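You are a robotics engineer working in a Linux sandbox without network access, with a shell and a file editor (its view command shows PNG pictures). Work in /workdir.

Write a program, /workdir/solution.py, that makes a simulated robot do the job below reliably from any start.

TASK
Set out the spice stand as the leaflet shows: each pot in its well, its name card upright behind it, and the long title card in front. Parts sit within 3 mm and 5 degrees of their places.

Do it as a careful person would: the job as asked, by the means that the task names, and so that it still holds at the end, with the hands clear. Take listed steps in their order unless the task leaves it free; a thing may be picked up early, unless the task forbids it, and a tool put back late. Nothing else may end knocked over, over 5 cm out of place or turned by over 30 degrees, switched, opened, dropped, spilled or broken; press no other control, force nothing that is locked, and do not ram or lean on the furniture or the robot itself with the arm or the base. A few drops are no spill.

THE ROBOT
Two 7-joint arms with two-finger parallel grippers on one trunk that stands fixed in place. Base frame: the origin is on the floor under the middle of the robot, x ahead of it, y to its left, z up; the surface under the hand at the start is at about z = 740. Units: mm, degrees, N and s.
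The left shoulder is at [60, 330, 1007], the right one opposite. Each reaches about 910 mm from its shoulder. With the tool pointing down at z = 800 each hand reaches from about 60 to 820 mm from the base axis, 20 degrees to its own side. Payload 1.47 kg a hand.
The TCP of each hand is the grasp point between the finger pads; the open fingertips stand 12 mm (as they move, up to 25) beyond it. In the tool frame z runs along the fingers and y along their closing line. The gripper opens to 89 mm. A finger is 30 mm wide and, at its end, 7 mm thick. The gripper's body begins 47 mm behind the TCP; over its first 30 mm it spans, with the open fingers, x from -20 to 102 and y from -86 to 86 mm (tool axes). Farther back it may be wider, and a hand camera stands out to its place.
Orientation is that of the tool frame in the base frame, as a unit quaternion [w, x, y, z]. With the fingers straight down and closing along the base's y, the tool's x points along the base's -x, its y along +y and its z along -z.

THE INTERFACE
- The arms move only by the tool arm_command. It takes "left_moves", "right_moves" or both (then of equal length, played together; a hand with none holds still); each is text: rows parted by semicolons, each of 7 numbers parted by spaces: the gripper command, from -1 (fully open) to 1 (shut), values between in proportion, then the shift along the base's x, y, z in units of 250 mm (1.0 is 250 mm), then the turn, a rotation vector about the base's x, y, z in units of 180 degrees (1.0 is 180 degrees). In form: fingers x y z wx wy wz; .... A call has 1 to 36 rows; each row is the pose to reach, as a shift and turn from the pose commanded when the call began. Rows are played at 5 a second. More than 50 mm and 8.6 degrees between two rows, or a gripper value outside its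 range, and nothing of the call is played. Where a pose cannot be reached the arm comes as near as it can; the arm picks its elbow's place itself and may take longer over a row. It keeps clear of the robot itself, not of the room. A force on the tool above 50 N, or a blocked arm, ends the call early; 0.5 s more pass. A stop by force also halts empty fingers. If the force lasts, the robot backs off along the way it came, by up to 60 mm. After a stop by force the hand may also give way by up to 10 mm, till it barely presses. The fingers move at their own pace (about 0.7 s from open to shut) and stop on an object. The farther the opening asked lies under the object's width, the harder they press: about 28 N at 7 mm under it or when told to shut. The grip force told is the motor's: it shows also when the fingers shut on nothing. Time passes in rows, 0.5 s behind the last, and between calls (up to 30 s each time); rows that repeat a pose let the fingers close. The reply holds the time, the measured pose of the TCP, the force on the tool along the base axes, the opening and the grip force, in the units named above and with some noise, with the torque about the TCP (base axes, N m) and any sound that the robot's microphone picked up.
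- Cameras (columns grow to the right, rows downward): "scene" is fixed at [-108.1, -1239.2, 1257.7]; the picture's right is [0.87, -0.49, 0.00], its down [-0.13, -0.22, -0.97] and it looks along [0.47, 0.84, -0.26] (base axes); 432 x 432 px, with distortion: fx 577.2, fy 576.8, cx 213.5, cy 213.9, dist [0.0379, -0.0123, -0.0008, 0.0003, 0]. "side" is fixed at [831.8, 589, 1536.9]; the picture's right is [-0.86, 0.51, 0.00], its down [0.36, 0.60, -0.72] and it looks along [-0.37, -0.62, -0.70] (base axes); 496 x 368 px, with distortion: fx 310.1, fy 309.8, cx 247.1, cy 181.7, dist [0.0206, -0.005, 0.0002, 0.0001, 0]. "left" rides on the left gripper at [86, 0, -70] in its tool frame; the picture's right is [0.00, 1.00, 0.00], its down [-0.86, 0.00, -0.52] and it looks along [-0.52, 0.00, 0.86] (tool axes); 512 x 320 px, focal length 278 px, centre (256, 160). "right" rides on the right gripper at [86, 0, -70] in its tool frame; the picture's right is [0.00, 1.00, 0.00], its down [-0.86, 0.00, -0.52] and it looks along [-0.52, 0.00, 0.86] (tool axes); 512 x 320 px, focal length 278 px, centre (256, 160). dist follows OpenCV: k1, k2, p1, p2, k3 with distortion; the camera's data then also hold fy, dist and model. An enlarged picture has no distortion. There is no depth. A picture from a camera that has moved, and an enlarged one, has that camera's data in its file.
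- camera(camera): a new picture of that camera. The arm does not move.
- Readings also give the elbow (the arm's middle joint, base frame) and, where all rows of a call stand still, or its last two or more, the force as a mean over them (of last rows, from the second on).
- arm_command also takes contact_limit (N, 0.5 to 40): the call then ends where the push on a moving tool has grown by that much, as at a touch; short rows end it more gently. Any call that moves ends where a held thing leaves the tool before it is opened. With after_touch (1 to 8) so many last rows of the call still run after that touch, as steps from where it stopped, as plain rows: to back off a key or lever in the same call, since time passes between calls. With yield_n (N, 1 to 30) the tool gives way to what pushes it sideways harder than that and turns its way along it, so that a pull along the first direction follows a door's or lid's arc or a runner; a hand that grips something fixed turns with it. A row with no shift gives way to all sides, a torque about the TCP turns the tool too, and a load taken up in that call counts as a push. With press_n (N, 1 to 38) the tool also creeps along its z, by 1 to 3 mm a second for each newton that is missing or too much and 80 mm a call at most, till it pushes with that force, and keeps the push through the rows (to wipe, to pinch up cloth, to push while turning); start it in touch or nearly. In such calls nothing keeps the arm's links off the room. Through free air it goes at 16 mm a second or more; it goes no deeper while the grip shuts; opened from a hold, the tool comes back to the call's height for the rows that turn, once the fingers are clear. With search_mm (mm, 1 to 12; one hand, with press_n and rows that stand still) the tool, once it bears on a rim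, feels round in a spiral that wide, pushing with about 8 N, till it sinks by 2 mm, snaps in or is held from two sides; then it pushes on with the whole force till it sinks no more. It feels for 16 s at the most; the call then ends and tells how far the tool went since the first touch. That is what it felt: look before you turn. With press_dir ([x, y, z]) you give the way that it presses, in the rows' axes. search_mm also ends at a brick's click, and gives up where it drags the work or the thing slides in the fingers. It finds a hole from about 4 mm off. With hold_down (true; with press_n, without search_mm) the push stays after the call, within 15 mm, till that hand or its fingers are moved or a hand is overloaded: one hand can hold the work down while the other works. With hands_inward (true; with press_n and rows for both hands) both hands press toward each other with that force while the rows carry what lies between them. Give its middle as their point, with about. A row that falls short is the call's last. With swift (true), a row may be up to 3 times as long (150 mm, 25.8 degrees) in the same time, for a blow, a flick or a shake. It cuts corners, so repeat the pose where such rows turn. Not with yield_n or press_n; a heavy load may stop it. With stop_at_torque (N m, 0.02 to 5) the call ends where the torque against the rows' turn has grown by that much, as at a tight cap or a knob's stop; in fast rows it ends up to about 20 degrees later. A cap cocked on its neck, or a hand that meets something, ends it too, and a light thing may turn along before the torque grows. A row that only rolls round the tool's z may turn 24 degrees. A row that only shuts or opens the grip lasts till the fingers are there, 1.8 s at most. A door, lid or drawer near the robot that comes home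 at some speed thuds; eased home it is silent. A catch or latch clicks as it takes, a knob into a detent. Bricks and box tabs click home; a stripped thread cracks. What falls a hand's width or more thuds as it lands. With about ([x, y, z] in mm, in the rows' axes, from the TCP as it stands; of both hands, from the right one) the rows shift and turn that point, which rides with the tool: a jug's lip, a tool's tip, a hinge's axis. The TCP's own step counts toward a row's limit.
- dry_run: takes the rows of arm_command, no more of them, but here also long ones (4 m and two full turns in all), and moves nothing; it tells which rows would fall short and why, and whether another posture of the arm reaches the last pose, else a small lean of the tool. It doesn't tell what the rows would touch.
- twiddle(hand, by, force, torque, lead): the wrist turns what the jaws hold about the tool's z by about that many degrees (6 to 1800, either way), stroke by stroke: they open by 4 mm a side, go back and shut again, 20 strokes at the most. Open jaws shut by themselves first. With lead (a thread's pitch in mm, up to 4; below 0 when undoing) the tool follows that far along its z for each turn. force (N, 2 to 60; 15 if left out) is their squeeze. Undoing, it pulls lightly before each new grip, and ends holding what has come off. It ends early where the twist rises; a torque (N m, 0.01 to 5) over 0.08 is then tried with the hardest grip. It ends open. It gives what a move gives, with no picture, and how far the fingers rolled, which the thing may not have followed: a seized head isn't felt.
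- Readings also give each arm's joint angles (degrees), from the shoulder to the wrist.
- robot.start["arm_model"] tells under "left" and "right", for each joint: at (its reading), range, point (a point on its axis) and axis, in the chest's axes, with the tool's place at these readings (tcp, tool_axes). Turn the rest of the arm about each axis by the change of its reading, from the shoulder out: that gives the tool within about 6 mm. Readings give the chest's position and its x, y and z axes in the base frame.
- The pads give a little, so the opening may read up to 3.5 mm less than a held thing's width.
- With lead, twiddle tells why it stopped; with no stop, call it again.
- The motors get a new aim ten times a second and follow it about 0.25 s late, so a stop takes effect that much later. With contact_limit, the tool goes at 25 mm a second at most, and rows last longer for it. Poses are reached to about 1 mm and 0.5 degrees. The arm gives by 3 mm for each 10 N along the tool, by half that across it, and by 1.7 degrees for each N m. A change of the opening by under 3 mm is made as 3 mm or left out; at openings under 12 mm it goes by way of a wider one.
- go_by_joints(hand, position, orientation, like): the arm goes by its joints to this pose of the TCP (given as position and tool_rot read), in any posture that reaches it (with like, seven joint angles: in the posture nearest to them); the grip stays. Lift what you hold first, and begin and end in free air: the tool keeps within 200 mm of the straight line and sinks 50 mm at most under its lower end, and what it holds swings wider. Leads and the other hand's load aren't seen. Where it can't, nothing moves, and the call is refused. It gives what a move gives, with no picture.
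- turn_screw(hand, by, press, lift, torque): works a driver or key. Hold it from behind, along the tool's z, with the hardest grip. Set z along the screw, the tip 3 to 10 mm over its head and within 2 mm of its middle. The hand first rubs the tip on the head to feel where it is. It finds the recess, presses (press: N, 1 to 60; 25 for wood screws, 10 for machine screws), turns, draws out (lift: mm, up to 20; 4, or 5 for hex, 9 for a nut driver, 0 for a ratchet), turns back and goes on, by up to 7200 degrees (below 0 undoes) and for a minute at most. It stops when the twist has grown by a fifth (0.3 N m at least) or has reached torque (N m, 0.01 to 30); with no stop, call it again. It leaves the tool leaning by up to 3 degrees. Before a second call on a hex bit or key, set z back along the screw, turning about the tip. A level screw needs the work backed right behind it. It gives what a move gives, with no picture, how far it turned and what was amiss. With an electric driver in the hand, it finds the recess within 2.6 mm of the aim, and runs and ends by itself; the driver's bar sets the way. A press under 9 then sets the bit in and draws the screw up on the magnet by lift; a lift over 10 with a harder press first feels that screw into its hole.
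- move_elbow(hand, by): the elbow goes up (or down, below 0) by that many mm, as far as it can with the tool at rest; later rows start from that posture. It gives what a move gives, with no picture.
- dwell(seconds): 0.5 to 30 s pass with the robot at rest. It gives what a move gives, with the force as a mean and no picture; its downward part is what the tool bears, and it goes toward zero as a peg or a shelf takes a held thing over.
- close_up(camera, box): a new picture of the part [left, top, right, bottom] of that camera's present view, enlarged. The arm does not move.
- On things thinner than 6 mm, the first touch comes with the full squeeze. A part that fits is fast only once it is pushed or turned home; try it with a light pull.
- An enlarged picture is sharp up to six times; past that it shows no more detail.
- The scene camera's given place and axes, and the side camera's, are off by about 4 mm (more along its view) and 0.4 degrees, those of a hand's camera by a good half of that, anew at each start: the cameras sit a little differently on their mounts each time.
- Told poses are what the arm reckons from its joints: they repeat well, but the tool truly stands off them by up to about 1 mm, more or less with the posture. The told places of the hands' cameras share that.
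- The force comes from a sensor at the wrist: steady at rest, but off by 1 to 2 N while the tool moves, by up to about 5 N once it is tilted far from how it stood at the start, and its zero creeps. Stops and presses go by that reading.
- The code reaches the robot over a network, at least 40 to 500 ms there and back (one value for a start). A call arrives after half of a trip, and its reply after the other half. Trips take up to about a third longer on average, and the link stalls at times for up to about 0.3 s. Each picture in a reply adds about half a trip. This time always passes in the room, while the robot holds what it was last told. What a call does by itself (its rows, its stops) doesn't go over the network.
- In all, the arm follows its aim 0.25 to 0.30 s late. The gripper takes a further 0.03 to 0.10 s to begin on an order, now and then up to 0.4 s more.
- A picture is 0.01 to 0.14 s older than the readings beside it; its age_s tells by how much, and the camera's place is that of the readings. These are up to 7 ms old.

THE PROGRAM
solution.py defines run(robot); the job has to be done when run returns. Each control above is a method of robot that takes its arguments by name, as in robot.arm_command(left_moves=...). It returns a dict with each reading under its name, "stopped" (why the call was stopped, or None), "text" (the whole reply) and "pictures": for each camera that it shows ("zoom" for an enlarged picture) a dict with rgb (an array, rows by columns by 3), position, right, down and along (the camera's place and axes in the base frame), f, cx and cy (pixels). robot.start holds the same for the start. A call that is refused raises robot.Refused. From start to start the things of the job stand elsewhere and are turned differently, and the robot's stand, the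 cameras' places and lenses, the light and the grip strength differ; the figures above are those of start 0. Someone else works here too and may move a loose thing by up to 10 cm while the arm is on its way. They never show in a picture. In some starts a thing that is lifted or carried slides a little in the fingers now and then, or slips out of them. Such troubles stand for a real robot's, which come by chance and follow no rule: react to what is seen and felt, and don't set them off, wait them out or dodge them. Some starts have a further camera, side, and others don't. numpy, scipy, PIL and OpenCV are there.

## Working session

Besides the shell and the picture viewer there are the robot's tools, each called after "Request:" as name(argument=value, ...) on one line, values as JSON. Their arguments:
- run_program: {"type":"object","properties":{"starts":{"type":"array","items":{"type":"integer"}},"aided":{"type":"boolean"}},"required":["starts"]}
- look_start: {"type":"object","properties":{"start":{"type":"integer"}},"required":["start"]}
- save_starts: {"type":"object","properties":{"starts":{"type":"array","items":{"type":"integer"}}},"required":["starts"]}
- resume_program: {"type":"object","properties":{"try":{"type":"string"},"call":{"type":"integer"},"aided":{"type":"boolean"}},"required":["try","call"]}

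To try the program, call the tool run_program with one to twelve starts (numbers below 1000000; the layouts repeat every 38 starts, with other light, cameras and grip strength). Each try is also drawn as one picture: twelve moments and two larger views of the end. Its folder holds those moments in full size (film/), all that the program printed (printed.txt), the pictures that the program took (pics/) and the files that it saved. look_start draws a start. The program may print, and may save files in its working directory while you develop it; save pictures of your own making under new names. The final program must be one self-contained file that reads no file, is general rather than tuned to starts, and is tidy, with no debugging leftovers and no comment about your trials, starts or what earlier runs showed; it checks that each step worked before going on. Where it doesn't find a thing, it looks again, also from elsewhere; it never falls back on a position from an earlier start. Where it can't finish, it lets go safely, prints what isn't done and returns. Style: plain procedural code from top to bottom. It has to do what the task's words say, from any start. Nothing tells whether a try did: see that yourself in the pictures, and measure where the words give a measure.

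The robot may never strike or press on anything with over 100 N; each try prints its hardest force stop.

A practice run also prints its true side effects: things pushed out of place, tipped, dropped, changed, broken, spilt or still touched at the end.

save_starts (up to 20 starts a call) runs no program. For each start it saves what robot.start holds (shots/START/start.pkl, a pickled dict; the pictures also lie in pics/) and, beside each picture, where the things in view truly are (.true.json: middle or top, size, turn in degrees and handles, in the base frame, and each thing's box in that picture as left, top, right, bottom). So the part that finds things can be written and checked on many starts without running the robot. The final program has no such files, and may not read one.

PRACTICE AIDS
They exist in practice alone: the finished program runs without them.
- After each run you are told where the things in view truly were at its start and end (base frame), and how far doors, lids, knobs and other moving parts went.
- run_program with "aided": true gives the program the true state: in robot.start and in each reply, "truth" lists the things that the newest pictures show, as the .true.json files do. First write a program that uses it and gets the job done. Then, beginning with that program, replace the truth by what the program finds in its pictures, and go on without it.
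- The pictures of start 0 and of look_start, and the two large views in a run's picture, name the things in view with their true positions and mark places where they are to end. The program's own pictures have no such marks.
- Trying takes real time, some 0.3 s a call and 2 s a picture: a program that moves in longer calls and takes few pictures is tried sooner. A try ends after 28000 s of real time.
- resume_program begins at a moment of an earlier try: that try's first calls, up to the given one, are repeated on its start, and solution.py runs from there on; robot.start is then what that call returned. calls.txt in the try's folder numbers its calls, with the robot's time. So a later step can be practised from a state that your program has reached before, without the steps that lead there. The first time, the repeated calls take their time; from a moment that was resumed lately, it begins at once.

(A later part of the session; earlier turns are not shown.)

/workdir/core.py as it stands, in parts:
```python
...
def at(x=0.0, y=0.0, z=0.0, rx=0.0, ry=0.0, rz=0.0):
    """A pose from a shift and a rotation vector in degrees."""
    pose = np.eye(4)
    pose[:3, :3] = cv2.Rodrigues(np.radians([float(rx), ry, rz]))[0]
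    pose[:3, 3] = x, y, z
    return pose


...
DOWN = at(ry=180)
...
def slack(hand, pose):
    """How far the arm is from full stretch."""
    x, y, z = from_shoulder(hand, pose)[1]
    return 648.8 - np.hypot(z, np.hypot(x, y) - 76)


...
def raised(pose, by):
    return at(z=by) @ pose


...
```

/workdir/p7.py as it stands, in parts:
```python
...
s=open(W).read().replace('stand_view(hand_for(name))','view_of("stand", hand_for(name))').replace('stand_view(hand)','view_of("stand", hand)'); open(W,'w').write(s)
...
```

```bash
cd /workdir && cat src/b_vision.py src/d_find.py src/z_dev.py build.sh exp.py
```

```text
# ------------------------------------------------------------------- vision

FLAT = (9, 9, 0, 0, 0, 5)  # spreads for a thing that stands on the table
UPRIGHT = (9, 9, 0, 0, 0, 0)  # the same for a round one
TUMBLED = (12, 12, 12, 15, 15, 0)  # for a round one that may lie in any way
OVERTURNED = at(z=POT_HEIGHT, rx=180)
SURE = 0.62  # the least agreement at which a thing counts as seen


def make_view(picture, hand, hands):
    """A picture with its camera's pose; hands are the boxes that may block it."""
    u, _, v = np.linalg.svd(np.array([picture["right"], picture["down"], picture["along"]]).T)
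    pose = at(*picture["position"])
    pose[:3, :3] = u @ v
    image = cv2.GaussianBlur(np.log(np.asarray(picture["rgb"], np.float32) + 25), (0, 0), 0.8)
    return {"hand": hand, "pose": pose, "image": image, "hands": hands, "f": picture["f"],
            "centre": np.array([picture["cx"], picture["cy"]]), "size": np.array(image.shape[1::-1])}


def camera_pose(view):
    return view["pose"] @ MOUNT[view["hand"]]


def pixels(view, camera, points):
    local = (points - camera[:3, 3]) @ camera[:3, :3]
    return local[..., :2] / local[..., 2:].clip(1) * view["f"] + view["centre"]


def sample(view, spots):
    spots = (spots - 0.5).clip(-9, 9999).astype(np.float32)
    return cv2.remap(view["image"], spots[..., 0], spots[..., 1], cv2.INTER_LINEAR,
                     borderMode=cv2.BORDER_REPLICATE)


def in_sight(view, name, pose, points):
    """Which of a thing's points (in its own frame) the view shows."""
    camera = camera_pose(view)
    points, eye = placed(pose, points), camera[:3, 3]
    spots = pixels(view, camera, points)
    seen = (spots > 4).all(1) & (spots < view["size"] - 4).all(1)
    toward = (eye - points) / norm(eye - points, axis=1)[:, None]
    own = [(pose @ box, half) for box, half in BOXES[name]]
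    seen &= ~hidden(points + toward * (4.5 if name == "stand" else 0.3), eye, own, -0.05)
    return seen & ~hidden(points + toward * 3, eye, things(name) + view["hands"], 0.8)


def outline(view, name, pose):
    """The thing's edges that the view shows; for a pot, with the two flanks of its wall."""
    edges = EDGES[name]
    if name in POTS:
        eye = placed(inv(pose), camera_pose(view)[:3, 3])
        span = np.degrees(np.arccos(POT_RADIUS / max(POT_RADIUS, norm(eye[:2]))))
        flank = line((POT_RADIUS, 0, 2), (POT_RADIUS, 0, POT_HEIGHT - 1), 4 / max(0.01, norm(eye[:2]) / norm(eye)))
        edges = np.vstack([edges] + [placed_edges(at(rz=heading(eye) + turn), flank) for turn in (-span, span)])
    return edges[in_sight(view, name, pose, edges[:, :3])]


def projected(view, camera, pose, edges):
    """Where edge samples fall in the picture, and their normals there."""
    edges = placed_edges(pose, edges)
    spots = pixels(view, camera, edges[:, :3])
    along = pixels(view, camera, edges[:, :3] + 0.1 * edges[:, 3:]) - spots
    return spots, along[:, ::-1] * (1, -1) / (norm(along, axis=1)[:, None] + 1e-9)


def nearest_edges(view, spots, normals, radius):
    """The offset along each normal to a near, clear edge, and that edge's strength."""
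    steps = np.arange(-radius - 1.5, radius + 1.51, 0.5)
    across = spots[:, None] + steps[:, None] * normals[:, None]
    along = normals[:, None, ::-1] * (1, -1)
    profile = sum(sample(view, across + k * along) for k in (-1.5, 0, 1.5)) / 3
    slope = norm(profile[:, 2:] - profile[:, :-2], axis=2)
    before, here, after, steps = slope[:, :-2], slope[:, 1:-1], slope[:, 2:], steps[2:-2]
    merit = (here >= before) * (here > after) * here.clip(0, 0.15) * np.exp(-(steps / radius) ** 2)
    best = np.arange(len(spots)), merit.argmax(1)
    curve = np.minimum(before - 2 * here + after, -1e-9)[best]
    offset = steps[best[1]] + (0.25 * (before - after)[best] / curve).clip(-0.5, 0.5)
    return offset, here[best] * (merit[best] > 0)


def agreement(view, camera, pose, edges):
    """How well the picture bears out these edges: near 0 by chance, at most 1."""
    spots, normals = projected(view, camera, pose, edges)
    steps = 0.7 * np.stack([normals, normals[:, ::-1] * (1, -1)], 1)
    change = ((sample(view, spots[:, None] + steps) - sample(view, spots[:, None] - steps)) ** 2).sum(2)
    return float(np.mean((change[:, 0] - change[:, 1]) / (change.sum(1) + 0.04 ** 2)))


def fit(view, name, guess, spreads, play=2.5):
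    """The thing's pose fitted to the picture's edges, and its agreement.

    spreads tell how far the guess may be off along and about its own axes.
    """
    camera, free = camera_pose(view), np.flatnonzero(spreads)
    prior, values = np.array(spreads, float)[free] ** -2, np.zeros(6)
    for stage, share in enumerate((1, 0.8, 0.6, 0.4, 0.25, 0, 0)):
        pose = guess @ at(*values)
        if stage in (0, 3):
            edges = outline(view, name, pose)
        if len(edges) < 20:
            return guess, 0.0
        radius = max(2.0, share * play * view["f"] / norm(pose[:3, 3] - camera[:3, 3]))
        spots, normals = projected(view, camera, pose, edges)
        offsets, strengths = nearest_edges(view, spots, normals, radius)
        weights = (strengths / 0.1).clip(0, 1) * (strengths > 0.015)
        nudged = [pixels(view, camera, placed(guess @ at(*(values + 1e-3 * unit)), edges[:, :3]))
                  for unit in np.eye(6)[free]]
        slopes, step = ((np.array(nudged) - spots) * normals).sum(2) / 1e-3, np.zeros(len(free))
        for _ in range(6):
            weighted = slopes * weights / (1 + ((step @ slopes - offsets) / (radius / 4)) ** 2)
            step = np.linalg.solve(weighted @ slopes.T + np.diag(prior), weighted @ offsets - prior * values[free])
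        values[free] += step
    return guess @ at(*values), agreement(view, camera, guess @ at(*values), edges)


def sweep(view, pose, edges, reach, turns, count=1, cell=1.5):
    """The best matches of the edges when slid in the pose's x-y plane and turned about its z."""
    size = cv2.getOptimalDFTSize(int(2 * (reach + norm(edges[:, :2], axis=1).max()) / cell) + 8)
    x, y = np.meshgrid(*[(np.arange(size) - size // 2) * cell] * 2)
    levels, fields = np.round(edges[:, 2], 1), {}
    for z in np.unique(levels):
        spots = pixels(view, camera_pose(view), placed(pose, np.stack([x, y, z + 0 * x], -1)))
        plan = cv2.GaussianBlur(sample(view, spots), (0, 0), 0.7)
        down, across = np.gradient(plan, axis=(0, 1))
        field = ((across + 1j * down) ** 2).sum(2)
        inside = (spots > 3).all(2) & (spots < view["size"] - 3).all(2)
        fields[z] = np.fft.fft2((inside * field / (np.abs(field) + 0.025 ** 2)).astype(np.complex64))
    best, best_turn = np.full(x.shape, -np.inf), np.zeros(x.shape)
    for turn in turns:
        turned, total = placed_edges(at(rz=turn), edges), 0
        cells = np.round(turned[:, :2] / cell).astype(int)
        for z, field in fields.items():
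            stamp, on = np.zeros(x.shape, np.complex64), levels == z
            np.add.at(stamp, (cells[on, 1], cells[on, 0]), -(turned[on, 3] + 1j * turned[on, 4]) ** 2)
            total = total + field * np.fft.fft2(stamp).conj()
        score = np.fft.ifft2(total).real
        best_turn[score > best] = turn
        best = np.maximum(best, score)
    best[np.hypot(x, y) > reach] = -np.inf
    found = []
    for _ in range(count):
        peak = np.unravel_index(best.argmax(), best.shape)
        found.append(pose @ at(x[peak], y[peak], rz=best_turn[peak]))
        best[np.hypot(x - x[peak], y - y[peak]) < min(12, reach / 4)] = -np.inf
    return found


def best_fit(view, name, guesses, spreads, play=2.5):
    return max((fit(view, name, guess, spreads, play) for guess in guesses), key=lambda result: result[1])


def fit_in_slot(view, name, slot):
    """A card that stands in this slot, upright or leaning, and its agreement."""
    return best_fit(view, name, [slot @ at(rx=lean) for lean in (0, -6, 6)], (1.2, 0.5, 0.7, 1.5, 0.7, 0.2))


def fit_askew(view, name, guesses, spreads):
    """A card that may have slid and turned in its own plane from one of these poses, and its agreement."""
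    face = at(z=CARD_SIZE[name][1] / 2, rx=90)
    edges = placed_edges(inv(face), EDGES[name])
    slid = [pose @ inv(face) for guess in guesses
            for pose in sweep(view, guess @ face, edges, 25, np.arange(-30, 31, 1.5), 2, 1)]
    return best_fit(view, name, guesses + slid, spreads)


def fit_in_well(view, name, well):
    """A pot that stands in this well, upright or jammed askew, and its agreement."""
    askew = [well @ at(z=4, rz=turn) @ MIDDLE @ at(ry=18) @ inv(MIDDLE) for turn in range(0, 360, 45)]
    fits = [fit(view, name, well, (2, 2, 1, 1, 1, 0), 3), best_fit(view, name, askew, (3, 3, 2, 4, 4, 0), 3)]
    return max(fits, key=lambda result: result[1])


def leans(pose):
    return abs(pose[2, 1]) > np.sin(np.radians(2.2))


def colour_misfit(view, name, pose):
    """How far the colour of a pot or card at this pose is from each spice's; None if unseen."""
    if name in POTS:
        points = np.vstack([circle(0, 0, POT_HEIGHT, 20.7), circle(0, 0, 28, POT_RADIUS)])[:, :3]
    else:
        points = np.vstack([EDGES[name][:, :3] * (k, 1, k) + (0, 0, (1 - k) * 0.6 * CARD_SIZE[name][1])
                            for k in (0.88, 0.7)])
    points = points[in_sight(view, name, pose, points)]
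    if len(points) < 10:
        return None
    seen = np.median(sample(view, pixels(view, camera_pose(view), placed(pose, points))[None])[0], axis=0)
    differences = {spice: seen - np.log(np.add(rgb, 25)) for spice, rgb in COLOURS.items()}
    return {spice: norm(d - 0.8 * d.mean()) for spice, d in differences.items()}


def has_colour(view, name, pose):
    misfit = colour_misfit(view, name, pose)
    return misfit is not None and misfit[name.split()[0]] < min(misfit.values()) + 0.12


def blobs(view, name, around, reach, count):
    """Points, level with a given one, before what has a pot's size and this one's colour."""
    camera = camera_pose(view)
    x, y = (grid.ravel() for grid in np.meshgrid(*[np.arange(-reach, reach + 1, 4)] * 2))
    centres = around + np.c_[x, y, 0 * x]
    across = np.cross(centres - camera[:3, 3], camera[:3, 0])
    axes = np.stack([across, np.cross(centres - camera[:3, 3], across)], 1)
    spokes = circle(0, 0, 0, 1, 16)[:, :2] @ (axes / norm(axes, axis=2, keepdims=True))
    spots = [pixels(view, camera, centres[:, None] + radius * spokes) for radius in (7, 13, *range(16, 35, 3))]
    rings = np.array([sample(view, ring) for ring in spots])
    bounded = (norm(np.diff(rings[2:], axis=0), axis=3).max(0) / 0.2).clip(0, 1).mean(1)
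    difference = rings[:2] - np.log(np.add(COLOURS[name.split()[0]], 25))
    misfit = norm(difference - 0.8 * difference.mean(3, keepdims=True), axis=3).clip(0.1, 0.5).mean((0, 2))
    score = np.where(((spots[1] > 0) & (spots[1] < view["size"])).all((1, 2)), bounded - 3 * misfit, -9)
    for _ in range(count):
        best = centres[score.argmax()]
        score[norm(centres - best, axis=1) < 30] = -9
        yield best


def fit_tumbled(view, name, centre):
    """A pot in any attitude about this point, and its agreement. Its shut end is the plain one."""
    eye, guesses = camera_pose(view)[:3, 3], []
    x, y, z = eye - centre
    facing = at(*eye, rz=heading((x, y))) @ at(ry=heading((z, np.hypot(x, y))))
    for distance, tilt in itertools.product(norm(eye - centre) + np.arange(-44, 45, 22), range(6, 180, 12)):
        plane, attitude = facing @ at(z=-distance), at(ry=tilt) @ inv(MIDDLE)
        edges = placed_edges(attitude, outline(view, name, plane @ attitude))
        edges[:, :2] *= distance / (distance - edges[:, 2:3])
        edges[:, 2::3] = 0
        if len(edges):
            guesses += [pose @ attitude for pose in sweep(view, plane, edges, 26, range(0, 360, 10), 1, 2)]
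    pose, _ = best_fit(view, name, guesses or [at(*centre)], TUMBLED)
    if placed(inv(pose), eye)[2] < POT_HEIGHT / 2:
        pose = pose @ OVERTURNED
    end = np.vstack([circle(0, 0, POT_HEIGHT, radius) for radius in (4, 10, 14, 17)])[:, :3]
    shades = sample(view, pixels(view, camera_pose(view), placed(pose, end))[None])[0].mean(1)
    mottle = np.median(np.abs(shades - end @ np.linalg.lstsq(end, shades, rcond=None)[0]))
    ray = placed(pose, (0, 0, POT_HEIGHT)) - eye
    if mottle < 0.03:
        pose = pose @ OVERTURNED
    return best_fit(view, name, [at(*share * ray) @ pose for share in (0, -0.06, -0.12, 0.06, 0.12)], TUMBLED)


# ----------------------------------------------------------- finding things

def note(name, pose):
    """Record where a thing is, with all that rides on it."""
    carry_along(name, POSE.get(name, pose), pose)
    POSE[name] = pose


def overviews(hand, around, shifts=((0, 0), (0, 130), (0, -130), (-130, 0), (60, 0))):
    """Views of the table, first at a spot and then about it, each with the place that it shows."""
    for dx, dy in shifts:
        park(other(hand))
        spot = at(around[0] + dx, around[1] + dy, TABLE)
        bearings = np.arange(0, 70, 5) * (1 if hand == "left" else -1)
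        poses = [viewpoint(hand, spot[:3, 3], bearing, 33, 400) for bearing in bearings]
        travel(hand, next((pose for pose in poses if strain(hand, pose) < 3), poses[-1]),
               None if load(hand) else FULLY_OPEN)
        yield take_view(hand), spot


def follow(view, name, reach=10, least=SURE):
    """Find the stand or a board again near where it was; returns whether it is there."""
    guesses = [POSE[name]] + sweep(view, POSE[name], EDGES[name], reach, (-2, 0, 2))
    pose, quality = best_fit(view, name, guesses, FLAT)
    if quality > least:
        note(name, pose)
    return quality > least


def find_stand(hand, around):
    for view, spot in overviews(hand, around):
        pose, quality = best_fit(view, "stand", sweep(view, spot, EDGES["stand"], 220, range(0, 360, 2), 3, 2), FLAT)
        if quality > 0.75 or (quality > SURE and load("stand")):
            if "stand" not in POSE or norm((pose - POSE["stand"])[:2, 3]) > 15:
                ROBOT["home"] = pose
            note("stand", pose)
            return view
    raise Trouble("the stand was not found")


def calibrate(hand, around):
    """Find the stand, and from three sides of it how the hand's camera sits on its mount."""
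    side = 1 if hand == "left" else -1
    for _ in range(3):
        views = [find_stand(hand, around)]
        stand = POSE["stand"]
        for bearing in (80 * side, -95 * side):
            travel(hand, viewpoint(hand, placed(stand, (0, 0, 35)), bearing, 21, 240))
            views.append(take_view(hand))
        seen = [best_fit(view, "stand", sweep(view, stand, EDGES["stand"], 16, (-1, 0, 1), 2), (9, 9, 5, 1, 1, 3))
                for view in views]

        def misfit(values):
            truly = inv(stand @ at(values[6], values[7], rz=values[8]))
            each = [parts(truly @ view["pose"] @ at(*values[:6]) @ inv(camera_pose(view)) @ pose)
                    for view, (pose, _) in zip(views, seen)]
< truncated 11 characters > return np.r_[(each / np.repeat((0.4, 0.1), 3)).ravel(), values[:6] / np.repeat((2.5, 0.22), 3)]

        result = least_squares(misfit, np.zeros(9))
        if min(quality for _, quality in seen) > SURE and np.abs(result.fun).max() < 6:
            MOUNT[hand] = at(*result.x[:6])
            note("stand", stand @ at(result.x[6], result.x[7], rz=result.x[8]))
            return
    raise Trouble("the views of the stand do not agree")


def floor_under(pose):
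    """The height at which a pot would stand at this place."""
    if "pot board" not in POSE:
        return TABLE + BOARD
    boards = [(POSE[name] @ BOXES[name][0][0], BOXES[name][0][1]) for name in ("pot board", "rack") if name in POSE]
    return TABLE + BOARD * (clearance(np.r_[pose[:2, 3], TABLE + 1], boards) < 8)


def spot_pots(view, spot, names, reach):
    """Look for these pots standing on a board or on the table; returns the poses found."""
    rim, found, poses = EDGES[POTS[0]][EDGES[POTS[0]][:, 2] > 30], [], []
    known = {name: POSE.pop(name) for name in names if name in POSE}
    for height in (TABLE + BOARD, TABLE):
        for guess in sweep(view, at(spot[0, 3], spot[1, 3], height), rim, reach, [0], 14):
            if floor_under(guess) == height and clearance(placed(guess, (0, 0, 16)), things()) > 15:
                found.append(fit(view, names[0], guess, UPRIGHT))
    for pose, quality in sorted(found, key=lambda result: -result[1]):
        if quality > SURE and all(norm(pose[:2, 3] - kept[:2, 3]) > 40 for kept in poses):
            poses.append(pose)
    misfits = [colour_misfit(view, names[0], pose) for pose in poses]
    POSE.update(known)
    costs = np.array([[misfit[name.split()[0]] - min(misfit.values()) if misfit else 1 for misfit in misfits]
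                      for name in names])
    return {names[i]: poses[j] for i, j in zip(*linear_sum_assignment(costs)) if costs[i, j] < 0.12}


def find_pots(around):
    """Find the pots' board and all pots that are not yet in the stand; returns those not found."""
    missing = [name for name in POTS if name not in CARRIER]
    for view, spot in overviews("left", around):
        if "pot board" not in POSE or not follow(view, "pot board", least=0.4):
            last = POSE.pop("pot board", None)
            found = spot_pots(view, spot, missing, 260)
            POSE.update(found)
            middle = at(*np.mean([pose[:2, 3] for pose in found.values()], axis=0), TABLE) if found else spot
            guesses = sweep(view, middle, EDGES["pot board"], 110, np.arange(0, 180, 1.5), 3, 2)
            pose, quality = best_fit(view, "pot board", guesses, FLAT)
            if quality > 0.4 or last is not None:
                POSE["pot board"] = pose if quality > 0.4 else last
        found = spot_pots(view, spot, missing, 260)
        POSE.update(found)
        missing = [name for name in missing if name not in found]
        if not missing:
            break
    return missing


def find_cards(around):
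    """Find the rack, and which card stands in which of its slots."""
    for view, spot in overviews("right", around):
        waiting = [name for name in CARDS if CARRIER.get(name, "rack") == "rack" and name not in LOST]
        slots = [at(x, y, BOARD) for x, y, _ in RACK_SLOTS]
        tops = [placed_edges(slot, EDGES[name][EDGES[name][:, 2] > CARD_SIZE[name][1] - 0.1])
                for slot, name in zip(slots, CARDS)]
        guess, = sweep(view, spot, np.vstack([EDGES["rack"]] + tops), 220, range(0, 360, 2), 1, 2)
        note("rack", guess)
        for name in waiting:
            if name not in POSE:
                POSE[name], CARRIER[name] = guess @ slots[CARDS.index(name)], "rack"
        if not follow(view, "rack"):
            continue
        for name in waiting:
            del POSE[name]
        costs = np.ones((len(waiting), len(slots)))
        for j, (slot, shape) in enumerate(zip(slots, CARDS)):
            misfit = colour_misfit(view, shape, POSE["rack"] @ slot)
            for i, name in enumerate(waiting):
                if misfit and CARD_SIZE[name] == CARD_SIZE[shape]:
                    costs[i, j] = 0 if name == "title card" else misfit[name.split()[0]] - min(misfit.values())
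        pairs = list(zip(*linear_sum_assignment(costs)))
        POSE.update({waiting[i]: POSE["rack"] @ slots[j] for i, j in pairs})
        if all(costs[pair] < 0.12 for pair in pairs):
            return
    raise Trouble("the cards were not all found in their rack")


def examine(name, pose):
    """Look closely at what may be a fallen pot, till two views agree; returns its pose, or None."""
    hand, rays, seen = nearer_hand(pose[:3, 3]), [], []
    park(other(hand))
    for _ in range(5):
        centre, options = (pose @ MIDDLE)[:3, 3], []
        for bearing, slant in itertools.product(range(-150, 151, 15), (20, 38)):
            goal = viewpoint(hand, centre, bearing, slant, 240)
            eye = placed(goal, (86, 0, -70))
            ray = (eye - centre) / norm(eye - centre)
            cost = strain(hand, goal) + norm((goal - AIM[hand])[:3, 3]) / 40
            cost += 40 * abs(abs(ray @ pose[:3, 2]) - 0.7) + 20 * sum(ray @ used > 0.95 for used in rays)
            cost += 40 * hidden(centre + 25 * ray, eye, things(), 12)[0]
            options.append((cost, goal, ray))
        _, goal, ray = min(options, key=lambda option: option[0])
        travel(hand, goal, FULLY_OPEN)
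        rays.append(ray)
        view = take_view(hand, centre, 190)
        fitted, quality = fit_tumbled(view, name, next(blobs(view, name, centre, 36, 1)))
        room = clearance((fitted @ MIDDLE)[:3, 3], things() + [(raised(TABLE_TOP[0], 14), TABLE_TOP[1])])
        if quality > SURE and room > 0 and has_colour(view, name, fitted):
            pose = fitted
            if any(norm((pose - last)[:3, 3]) < 7 and pose[:3, 2] @ last[:3, 2] > 0.97 for last in seen):
                return pose
            seen.append(pose)
        elif len(rays) >= 3 and not seen:
            break
    return None


def glimpses(name, around, shifts):
    """Poses at which the overviews show something like this pot."""
    for view, spot in overviews("left", around, shifts):
        found = [fit_tumbled(view, name, centre) for centre in blobs(view, name, placed(spot, (0, 0, 48)), 300, 3)]
        for pose, quality in sorted(found, key=lambda result: -result[1]):
            on_table = -20 < (pose @ MIDDLE)[2, 3] - TABLE < 130
            if on_table and quality > (0.5 if has_colour(view, name, pose) else 0.7):
                yield pose


def find_fallen(name):
    """Find a pot wherever it has come to rest, and in whatever attitude."""
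    x, y, z = LOST[name][:3, 3]
    for suspect in itertools.chain([LOST[name]] if z < TABLE + 50 else [],
                                   glimpses(name, (x, y), [(0, 0), (0, 120), (0, -120)]),
                                   [POSE["stand"] @ at(side, 130) for side in (-74, 0, 74)],
                                   glimpses(name, (0, y), itertools.product((420, 700), (0, 260, -260)))):
        pose = examine(name, suspect)
        if pose is not None:
            return pose
    raise Trouble("the %s was not found" % name)


# ======== development only
import pickle as _pk, time as _tm, traceback as _tb
np.set_printoptions(precision=2, suppress=True, linewidth=200)
_D = {"n": 0, "truth": {}}
def _wrap(fname, after=None, before=None):
    f = globals()[fname]
    def g(*a, **k):
        if before: before(*a, **k)
        r = f(*a, **k)
        if after: after(r, *a, **k)
        return r
    globals()[fname] = g
def _clock(): return "%6.1f" % ROBOT["readings"].get("clock", 0)
def _mv(r, hand, *goals, **k):
    R = ROBOT["readings"]; e = parts(inv(goals[-1]) @ tool(hand)) if goals else np.zeros(6)
    print(_clock(), "  mv", hand[0], tool(hand)[:3, 3].round(), "e", e[:3].round(1), round(norm(e[3:]), 1), "sl %d roll %d w %.1f" % (slack(hand, tool(hand)), roll(hand, tool(hand)), width(hand)),
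          "F", np.round(R[hand + "_wrist_force"], 0), "j", np.round(R[hand + "_joint angles"][:3]).astype(int), R["stopped"] or "", "SOUND " + R["text"][-200:] if "thud" in R["text"] or "click" in R["text"] else "")
_wrap("move", _mv)
_wrap("park", lambda r, h: print(_clock(), "  park", h, tool(h)[:3, 3].round(), np.round(ROBOT["readings"][h + "_joint angles"]), ROBOT["readings"]["stopped"] or ""))
_make = make_view
def make_view(picture, hand, hands):
    v = _make(picture, hand, hands); _D["n"] += 1; v["n"] = _D["n"]
    d = {k: picture[k] for k in ("position", "right", "down", "along", "f", "cx", "cy")}
    d["png"] = cv2.imencode(".png", np.array(picture["rgb"])[:, :, ::-1])[1]
    _pk.dump(dict(picture=d, hand=hand, hands=hands, POSE=dict(POSE), MOUNT=dict(MOUNT), CARRIER=dict(CARRIER), tools={h: tool(h) for h in SHOULDER}), open("v%03d.pkl" % v["n"], "wb"))
    return v
def _bf(r, view, name, *a, **k):
  import sys
  if a[1] is not TUMBLED and sys._getframe(2).f_code.co_name != "fit_in_well" and sys._getframe(3).f_code.co_name != "find_cards" or name == "rack": print(_clock(), "  fit v%d" % view["n"], name, parts(r[0]).round(1), "q %.2f" % r[1])
_wrap("best_fit", _bf)
def _f(r, view, name, guess, *a, **k):
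    import sys
    if sys._getframe(2).f_code.co_name in ("still_there", "measure_held", "fit_in_well", "take"):
        print(_clock(), "  fit v%d" % view["n"], name, "d", parts(inv(guess) @ r[0]).round(1), "q %.2f" % r[1])
_wrap("fit", _f)
_wrap("calibrate", lambda r, h, *a: print(_clock(), "MOUNT", h, parts(MOUNT[h])))
_wrap("plan_pull", lambda r: print(_clock(), "PULL", r))
_wrap("find_pots", lambda r, *a: print(_clock(), "POTS missing", r, {n[:4]: POSE[n][:3, 3].round().tolist() for n in POTS if n in POSE}, "pot board" in POSE))
_wrap("set_part", None, lambda n, *a: print(_clock(), "PART", n))
def _tr(name):
    t = ROBOT["readings"].get("truth", []); t = t["things"] if isinstance(t, dict) else t
    name = {"title card": "long title card"}.get(name, name.replace(" card", " name card"))
    return next(("TRUE tilt %s" % x["tilt"] for x in t if x["name"] == name), "")
_wrap("how_it_sits", lambda r, v, n: print(_clock(), "SITS v%d" % v["n"], n, r, parts(inv(POSE["stand"] @ SEAT[n]) @ POSE[n]).round(1) if n in POSE else "", _tr(n)))
_wrap("inspect", lambda r: print(_clock(), "INSPECT", r))
_wrap("straighten", None, lambda n: print(_clock(), "STRAIGHTEN", n))
_wrap("regroup", None, lambda: print(_clock(), "REGROUP", ROBOT["readings"]["stopped"], "lost", {k: v[:3, 3].round() for k, v in LOST.items()}, ROBOT["readings"]["text"].split("right_elbow")[1].split("chest position")[0][25:].replace("\n", " ")))
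def _tt(name):
    t = ROBOT["readings"].get("truth", []); t = t["things"] if isinstance(t, dict) else t
    return next(("TRUE %s %s" % (x["centre"], x["tilt"]) for x in t if x["name"] == name), "")
def _pt(P): return "%s tilt %d" % ((P @ MIDDLE)[:3, 3].round(), np.degrees(np.arccos(P[2, 2].clip(-1, 1))))
_wrap("fit_tumbled", lambda r, v, n, c: print(_clock(), "TUMBLED v%d" % v["n"], n, _pt(r[0]), "q %.2f" % r[1], has_colour(v, n, r[0]), _tt(n)))
_wrap("plan_righting", lambda r, h, n, p, o: print(_clock(), "RIGHTING", h, o, "cost %d" % r[0], "take", r[1][:3, 3].round(), r[1][:3, 2], "put", r[2][:3, 3].round(), r[2][:3, 2]))
_mh = measure_held
def measure_held(name, *a):
    b = POSE[name]; r = _mh(name, *a); print(_clock(), "HELD", name, parts(inv(b) @ POSE[name])); return r
_wrap("lower", lambda r, *a, **k: print(_clock(), "  lower short %.1f" % r))
def _verdict():
    t = {}
    for c in ("scene", "right", "left"):
        r = ROBOT["robot"].camera(camera=c).get("truth")
        if r is None: return ""
        t.update({x["name"]: x for x in (r["things"] if isinstance(r, dict) else r)})
    t = {**_D["truth"], **t}
    if "spice stand" not in t: return "no stand"
    S = at(*t["spice stand"]["centre"][:2], 740, rz=t["spice stand"]["yaw"]); bad = []; worst = 0
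    for n in STEPS:
        x = t.get({"title card": "long title card"}.get(n, n.replace(" card", " name card")))
        if not x: bad.append(n + "?"); continue
        e = placed(inv(S @ SEAT[n]), x["centre"]) - (0, 0, 19 if n in POTS else CARD_SIZE[n][1] / 2); worst = max(worst, norm(e))
        if norm(e) > 3 or x["tilt"] > 2: bad.append("%s %s tilt %s" % (n, e.round(), x["tilt"]))
    return "VERDICT %s worst %.1f" % (bad or "ok", worst)
_arm = {}
def _keep(r, hand, *a):
    ROBOT["robot"]; t = ROBOT["readings"].get("truth")
    if t is not None: _D["truth"].update({x["name"]: x for x in (t["things"] if isinstance(t, dict) else t)})
_wrap("move", lambda r, hand, *a, **k: _keep(r, hand))
_wrap("park", lambda r, hand: _keep(r, hand))
_run = run
def run(robot):
    import sys, io
    out = sys.stdout; log = open("log.txt", "w"); sys.stdout = log; t = _tm.time()
    try:
        _run(robot)
    except Exception:
        _tb.print_exc(file=log); print("EXC", _tb.format_exc().splitlines()[-1], file=log)
    finally:
        sys.stdout = out; log.close()
    L = open("log.txt").read().splitlines()
    print("real %.0f s" % (_tm.time() - t), [l.split("INSPECT")[1] for l in L if "INSPECT" in l], "straighten", sum("STRAIGHTEN" in l for l in L), [l[:90] for l in L if l.startswith(("Trouble", "Not", "EXC", "The"))], _verdict())
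#!/bin/bash
cd /workdir; cat src/[a-e]_*.py > core.py
if [ "$1" = final ]; then cp core.py solution.py; else cat core.py src/z_dev.py > solution.py; fi
python3 -m py_compile solution.py && wc -l solution.py
"""python3 exp.py RUN VIEW tail.py : solution.py = core + saved state + tail"""
import sys,pickle,glob,numpy as np
run,n,tail=sys.argv[1:4]
d=pickle.load(open('runs/%s/v%03d.pkl'%(run,int(n)),'rb'))
s=''.join(open(f).read() for f in sorted(glob.glob('src/[a-e]_*.py')))
if 'dev' in sys.argv: s+=open('src/z_dev.py').read()
s+='\nnp.set_printoptions(precision=2, suppress=True, linewidth=200)\ndef restore(robot):\n    ROBOT.update(robot=robot, readings=robot.start, drawn=np.zeros(2))\n'
s+='    POSE.update({k:np.array(v) for k,v in %r.items()})\n'%{k:v.tolist() for k,v in d['POSE'].items()}
s+='    MOUNT.update({k:np.array(v) for k,v in %r.items()})\n    CARRIER.update(%r)\n'%({k:v.tolist() for k,v in d['MOUNT'].items()},d['CARRIER'])
s+='''    for h in SHOULDER:
        AIM[h]=tool(h); OPENING[h]=width(h) if not load(h) else 30 if h=="left" else 0
def TR(name,r=None):
    t=(r or ROBOT["readings"]).get("truth",[]); t=t["things"] if isinstance(t,dict) else t
    name={"title card":"long title card","stand":"spice stand"}.get(name,name.replace(" card"," name card"))
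    return next((x for x in t if x["name"]==name),{})
'''
s+=open(tail).read()
if 'dev' in sys.argv: s+="""
_x=run
def run(robot):
    import sys
    out=sys.stdout; sys.stdout=open("log.txt","w")
    try: _x(robot)
    except Exception: print(_tb.format_exc()[-600:])
    finally:
        sys.stdout.close(); sys.stdout=out
        print("".join(l for l in open("log.txt") if not l.lstrip()[:1].isdigit()))
"""
open('solution.py','w').write(s)
```

```bash
cd /workdir && ls runs/050_start210 runs/050_start210/pics | head -120; sed -n 95,116p runs/050_start210/calls.txt
```

```text
runs/050_start210:
calls.txt
film
film.png
pics
printed.txt
solution.py

runs/050_start210/pics:
000_left.json
000_left.png
000_right.json
000_right.png
000_scene.json
000_scene.png
000_side.json
000_side.png
005_left.json
005_left.png
008_left.json
008_left.png
011_left.json
011_left.png
015_left.json
015_left.png
019_right.json
019_right.png
022_right.json
022_right.png
025_right.json
025_right.png
029_right.json
029_right.png
032_right.json
032_right.png
040_right.json
040_right.png
046_left.json
046_left.png
056_left.json
056_left.png
063_left.json
063_left.png
066_left.json
066_left.png
075_left.json
075_left.png
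083_left.json
083_left.png
085_left.json
085_left.png
095_left.json
095_left.png
102_left.json
102_left.png
106_right.json
106_right.png
115_right.json
115_right.png
116_zoom.json
116_zoom.png
121_right.json
121_right.png
122_zoom.json
122_zoom.png
131_right.json
131_right.png
134_right.json
134_right.png
146_left.json
146_left.png
150_right.json
150_right.png
153_left.json
153_left.png
157_right.json
157_right.png
166_left.json
166_left.png
169_right.json
169_right.png
176_right.json
176_right.png
181_right.json
181_right.png
190_left.json
190_left.png
194_right.json
194_right.png
202_left.json
202_left.png
206_right.json
206_right.png
95 212.0 s camera
96 212.4 s close_up
97 214.2 s arm_command
98 216.9 s arm_command
99 218.4 s arm_command
100 220.7 s arm_command
101 222.3 s arm_command
102 223.6 s arm_command
103 225.5 s arm_command
104 225.7 s camera
105 227.7 s arm_command
106 233.9 s arm_command
107 234.1 s camera
108 235.6 s arm_command
109 238.3 s arm_command
110 240.1 s arm_command
111 241.6 s arm_command
112 244.1 s arm_command
113 245.6 s arm_command
114 250.6 s go_by_joints
115 252.8 s go_by_joints
116 256.4 s arm_command
```

View /workdir/runs/050_start210/film.png

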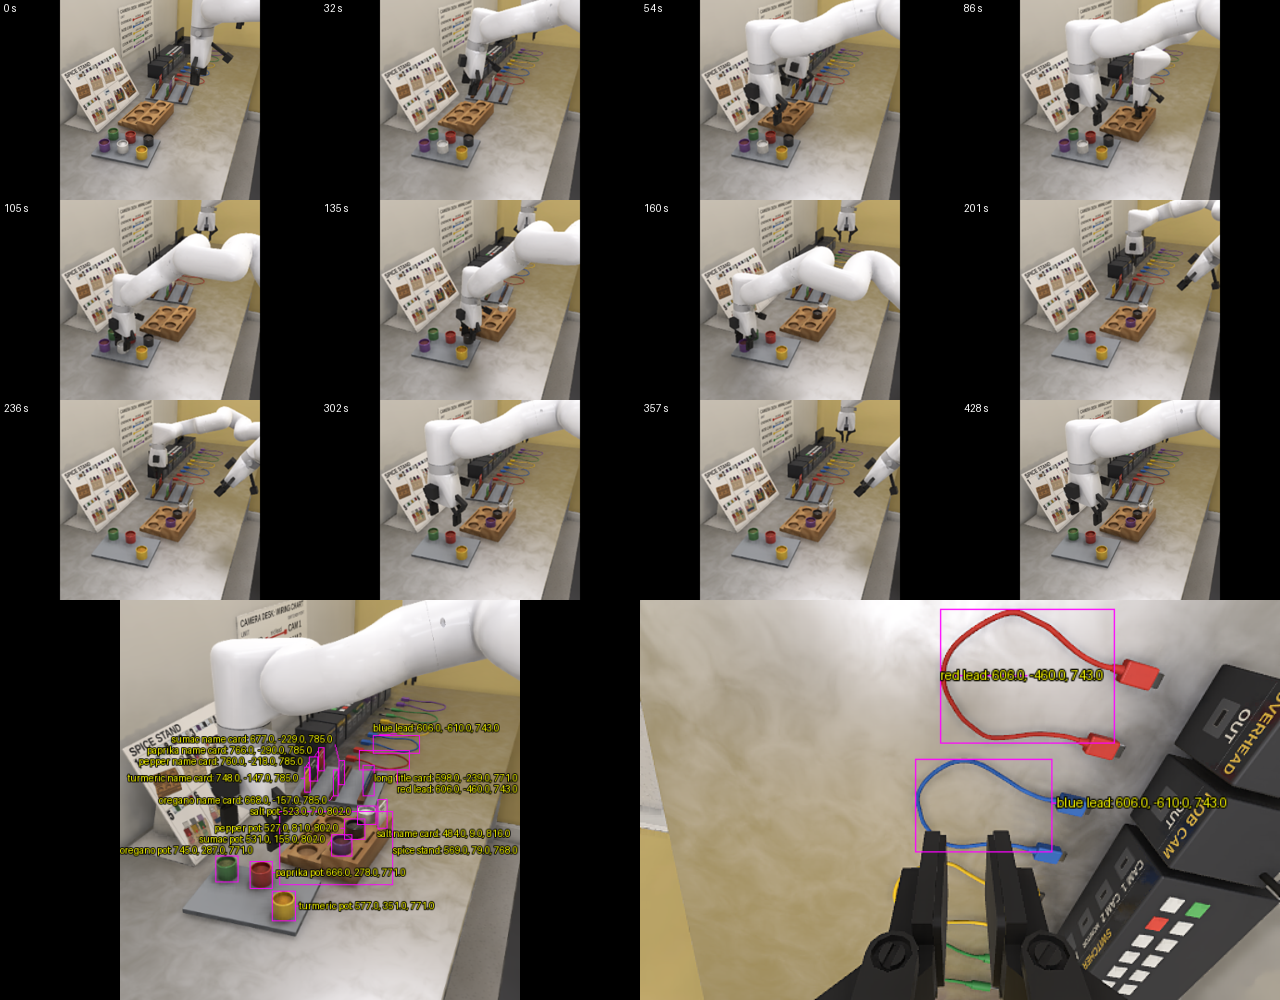

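```bash
cd /workdir && python3 - <<'E'
import cv2,numpy as np
fs=['131_right','134_right','150_right','153_left','157_right','169_right']
ims=[cv2.imread('runs/050_start210/pics/%s.png'%f) for f in fs]
m=np.vstack([np.hstack(ims[i:i+2]) for i in (0,2,4)])
cv2.imwrite('v/a.png',cv2.resize(m,None,fx=1.3,fy=1.3))
E
cat runs/050_start210/pics/157_right.json
```

```text
{"position": [775.7, -320.2, 929.3], "right": [-0.9895, -0.1292, -0.0639], "down": [-0.1351, 0.6764, 0.7241], "along": [-0.0503, 0.7252, -0.6868], "f": 277.5, "cx": 256.0, "cy": 160.0, "age_s": 0.033}
```

View /workdir/v/a.png

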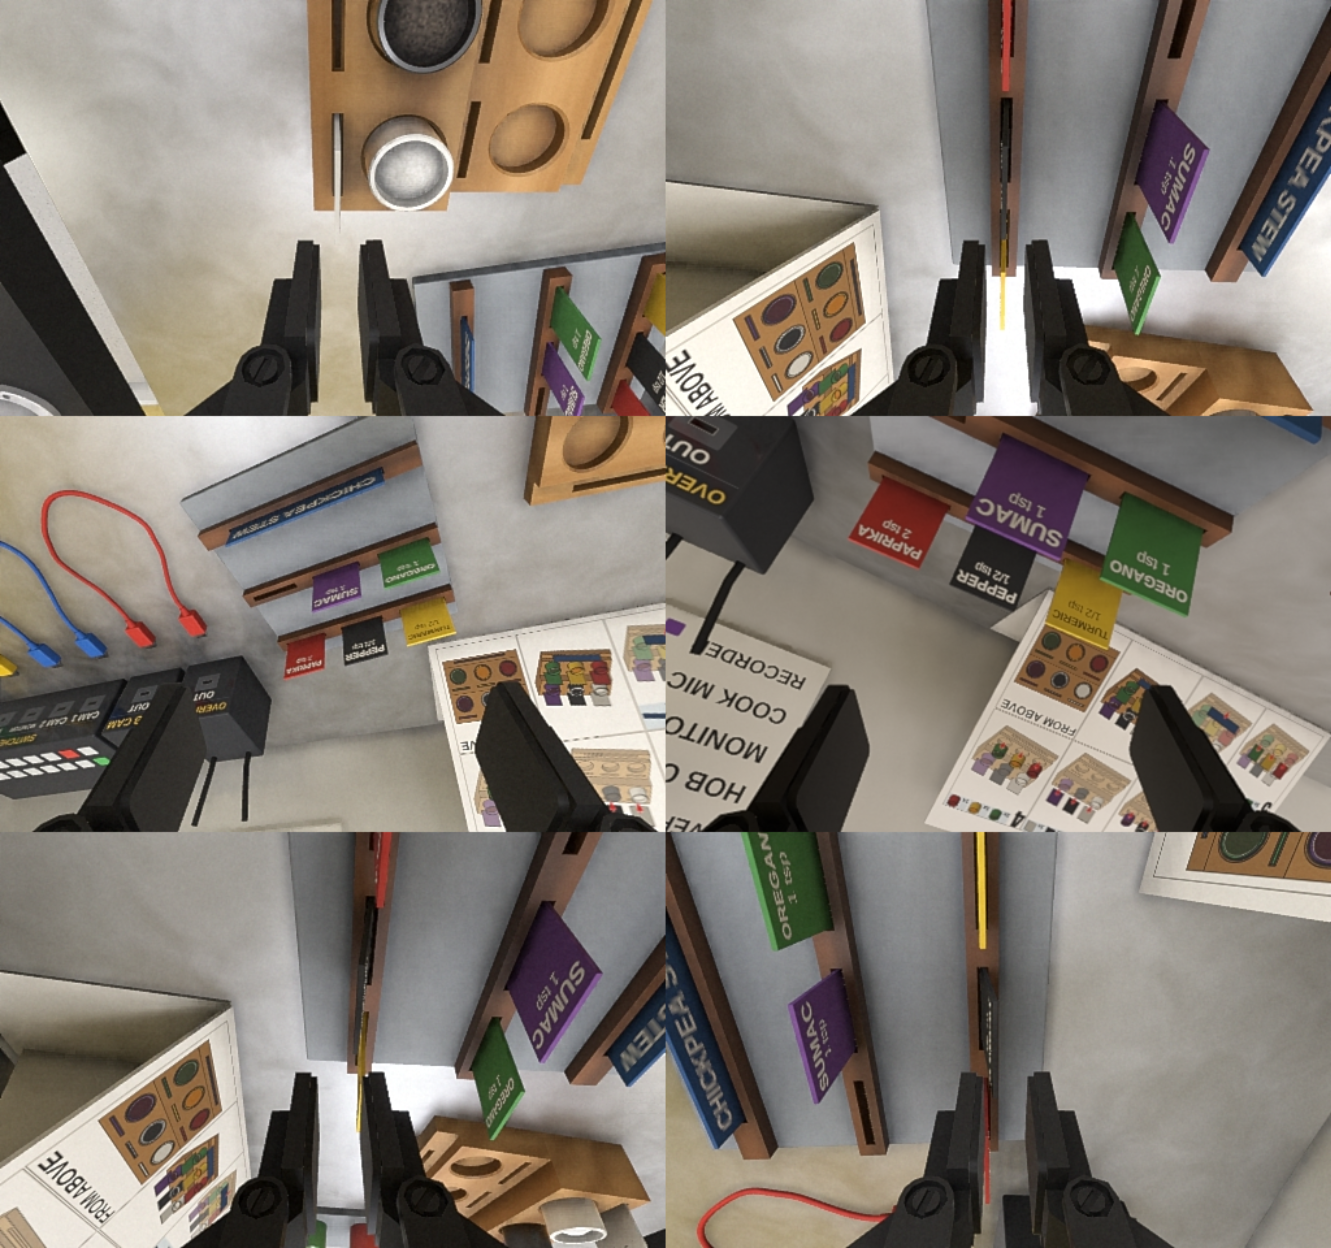

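```bash
cd /workdir && cat x11.py; echo ------; cat x10.py; echo -----; cat ed.py; ls runs | grep -E '^04[4-9]' | tr '\n' ' '; python3 - <<'E'
import numpy as np, json
import core as c
from core import *
for lean in (0,3,6,-2):
    P=at(757,-218,752,rz=-82.5)@at(rx=-lean)
    g=at(0,0,53)@DOWN@at(z=-12)
    for flip in (0,180):
        for tilt in (-10,0,10):
            T=P@at(0,0,53,rz=flip)@at(ry=tilt)@DOWN@at(z=-12)
            print(lean,flip,tilt,T[:3,3].round(),'slack',round(slack('right',T),1),round(slack('right',raised(T,15)),1))
E
```

```text
def run(robot):
    restore(robot); ROBOT["home"]=POSE["stand"]; CARRIER.pop("sumac card",None); POSE.pop("sumac card",None)
    LOST["sumac card"]=at(619,-268,846); print(TR("sumac card"))
    regroup(); print(TR("sumac card"))
    persist(set_part,"sumac card")
    print("done",[ (n,TR(n).get("centre"),TR(n).get("tilt")) for n in ("sumac card",)])
------
def run(robot):
    restore(robot); ROBOT["home"]=at(609,111,740,rz=-94)
    LOST["sumac card"]=at(636,-146,831)
    for name in STEPS[5:7]:
        persist(set_part,name)
    print("done",[ (n,TR(n).get("centre"),TR(n).get("tilt")) for n in ("sumac card",)])
-----
import re
def sub(f,a,b):
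    s=open(f).read(); assert a in s,(f,a); open(f,'w').write(s.replace(a,b))
def subdef(f,name,new):
    s=open(f).read(); i=s.index('def %s('%name); m=re.search(r'\n\n\n(?=\S)',s[i:]); j=i+m.start() if m else len(s.rstrip('\n'))
    open(f,'w').write(s[:i]+new.strip('\n')+s[j:] if new else s[:i]+s[j+3:])
A,B,C,D,W,Z=['src/'+n+'.py' for n in('a_model','b_vision','c_motion','d_find','e_work','z_dev')]
044_start19 045_start21 045_start23 045_start25 045_start26 045_start27 045_start28 045_start29 045_start30 045_start34 045_start35 045_start37 045_start38 046_start23 047_start23 048_start100 048_start101 048_start102 048_start103 048_start104 048_start105 048_start106 048_start107 048_start108 048_start109 048_start110 048_start111 049_start103 0 0 -10 [ 757. -216.  817.] slack 13.8 12.4
0 0 0 [ 757. -218.  817.] slack 16.3 14.8
0 0 10 [ 757. -220.  817.] slack 16.4 15.0
0 180 -10 [ 757. -220.  817.] slack 16.4 15.0
0 180 0 [ 757. -218.  817.] slack 16.3 14.8
0 180 10 [ 757. -216.  817.] slack 13.8 12.4
3 0 -10 [ 760. -215.  817.] slack -2.6 -4.1
3 0 0 [ 760. -218.  817.] slack -0.4 -2.0
3 0 10 [ 761. -220.  817.] slack -0.0 -1.5
3 180 -10 [ 761. -220.  817.] slack -0.0 -1.5
3 180 0 [ 760. -218.  817.] slack -0.4 -2.0
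3 180 10 [ 760. -215.  817.] slack -2.6 -4.1
6 0 -10 [ 763. -215.  816.] slack -19.2 -20.7
6 0 0 [ 764. -217.  817.] slack -17.2 -18.8
6 0 10 [ 764. -219.  816.] slack -16.6 -18.1
6 180 -10 [ 764. -219.  816.] slack -16.6 -18.1
6 180 0 [ 764. -217.  817.] slack -17.2 -18.8
6 180 10 [ 763. -215.  816.] slack -19.2 -20.7
-2 0 -10 [ 754. -216.  817.] slack 24.7 23.3
-2 0 0 [ 755. -218.  817.] slack 27.3 25.8
-2 0 10 [ 755. -220.  817.] slack 27.3 25.9
-2 180 -10 [ 755. -220.  817.] slack 27.3 25.9
-2 180 0 [ 755. -218.  817.] slack 27.3 25.8
-2 180 10 [ 754. -216.  817.] slack 24.7 23.3
```

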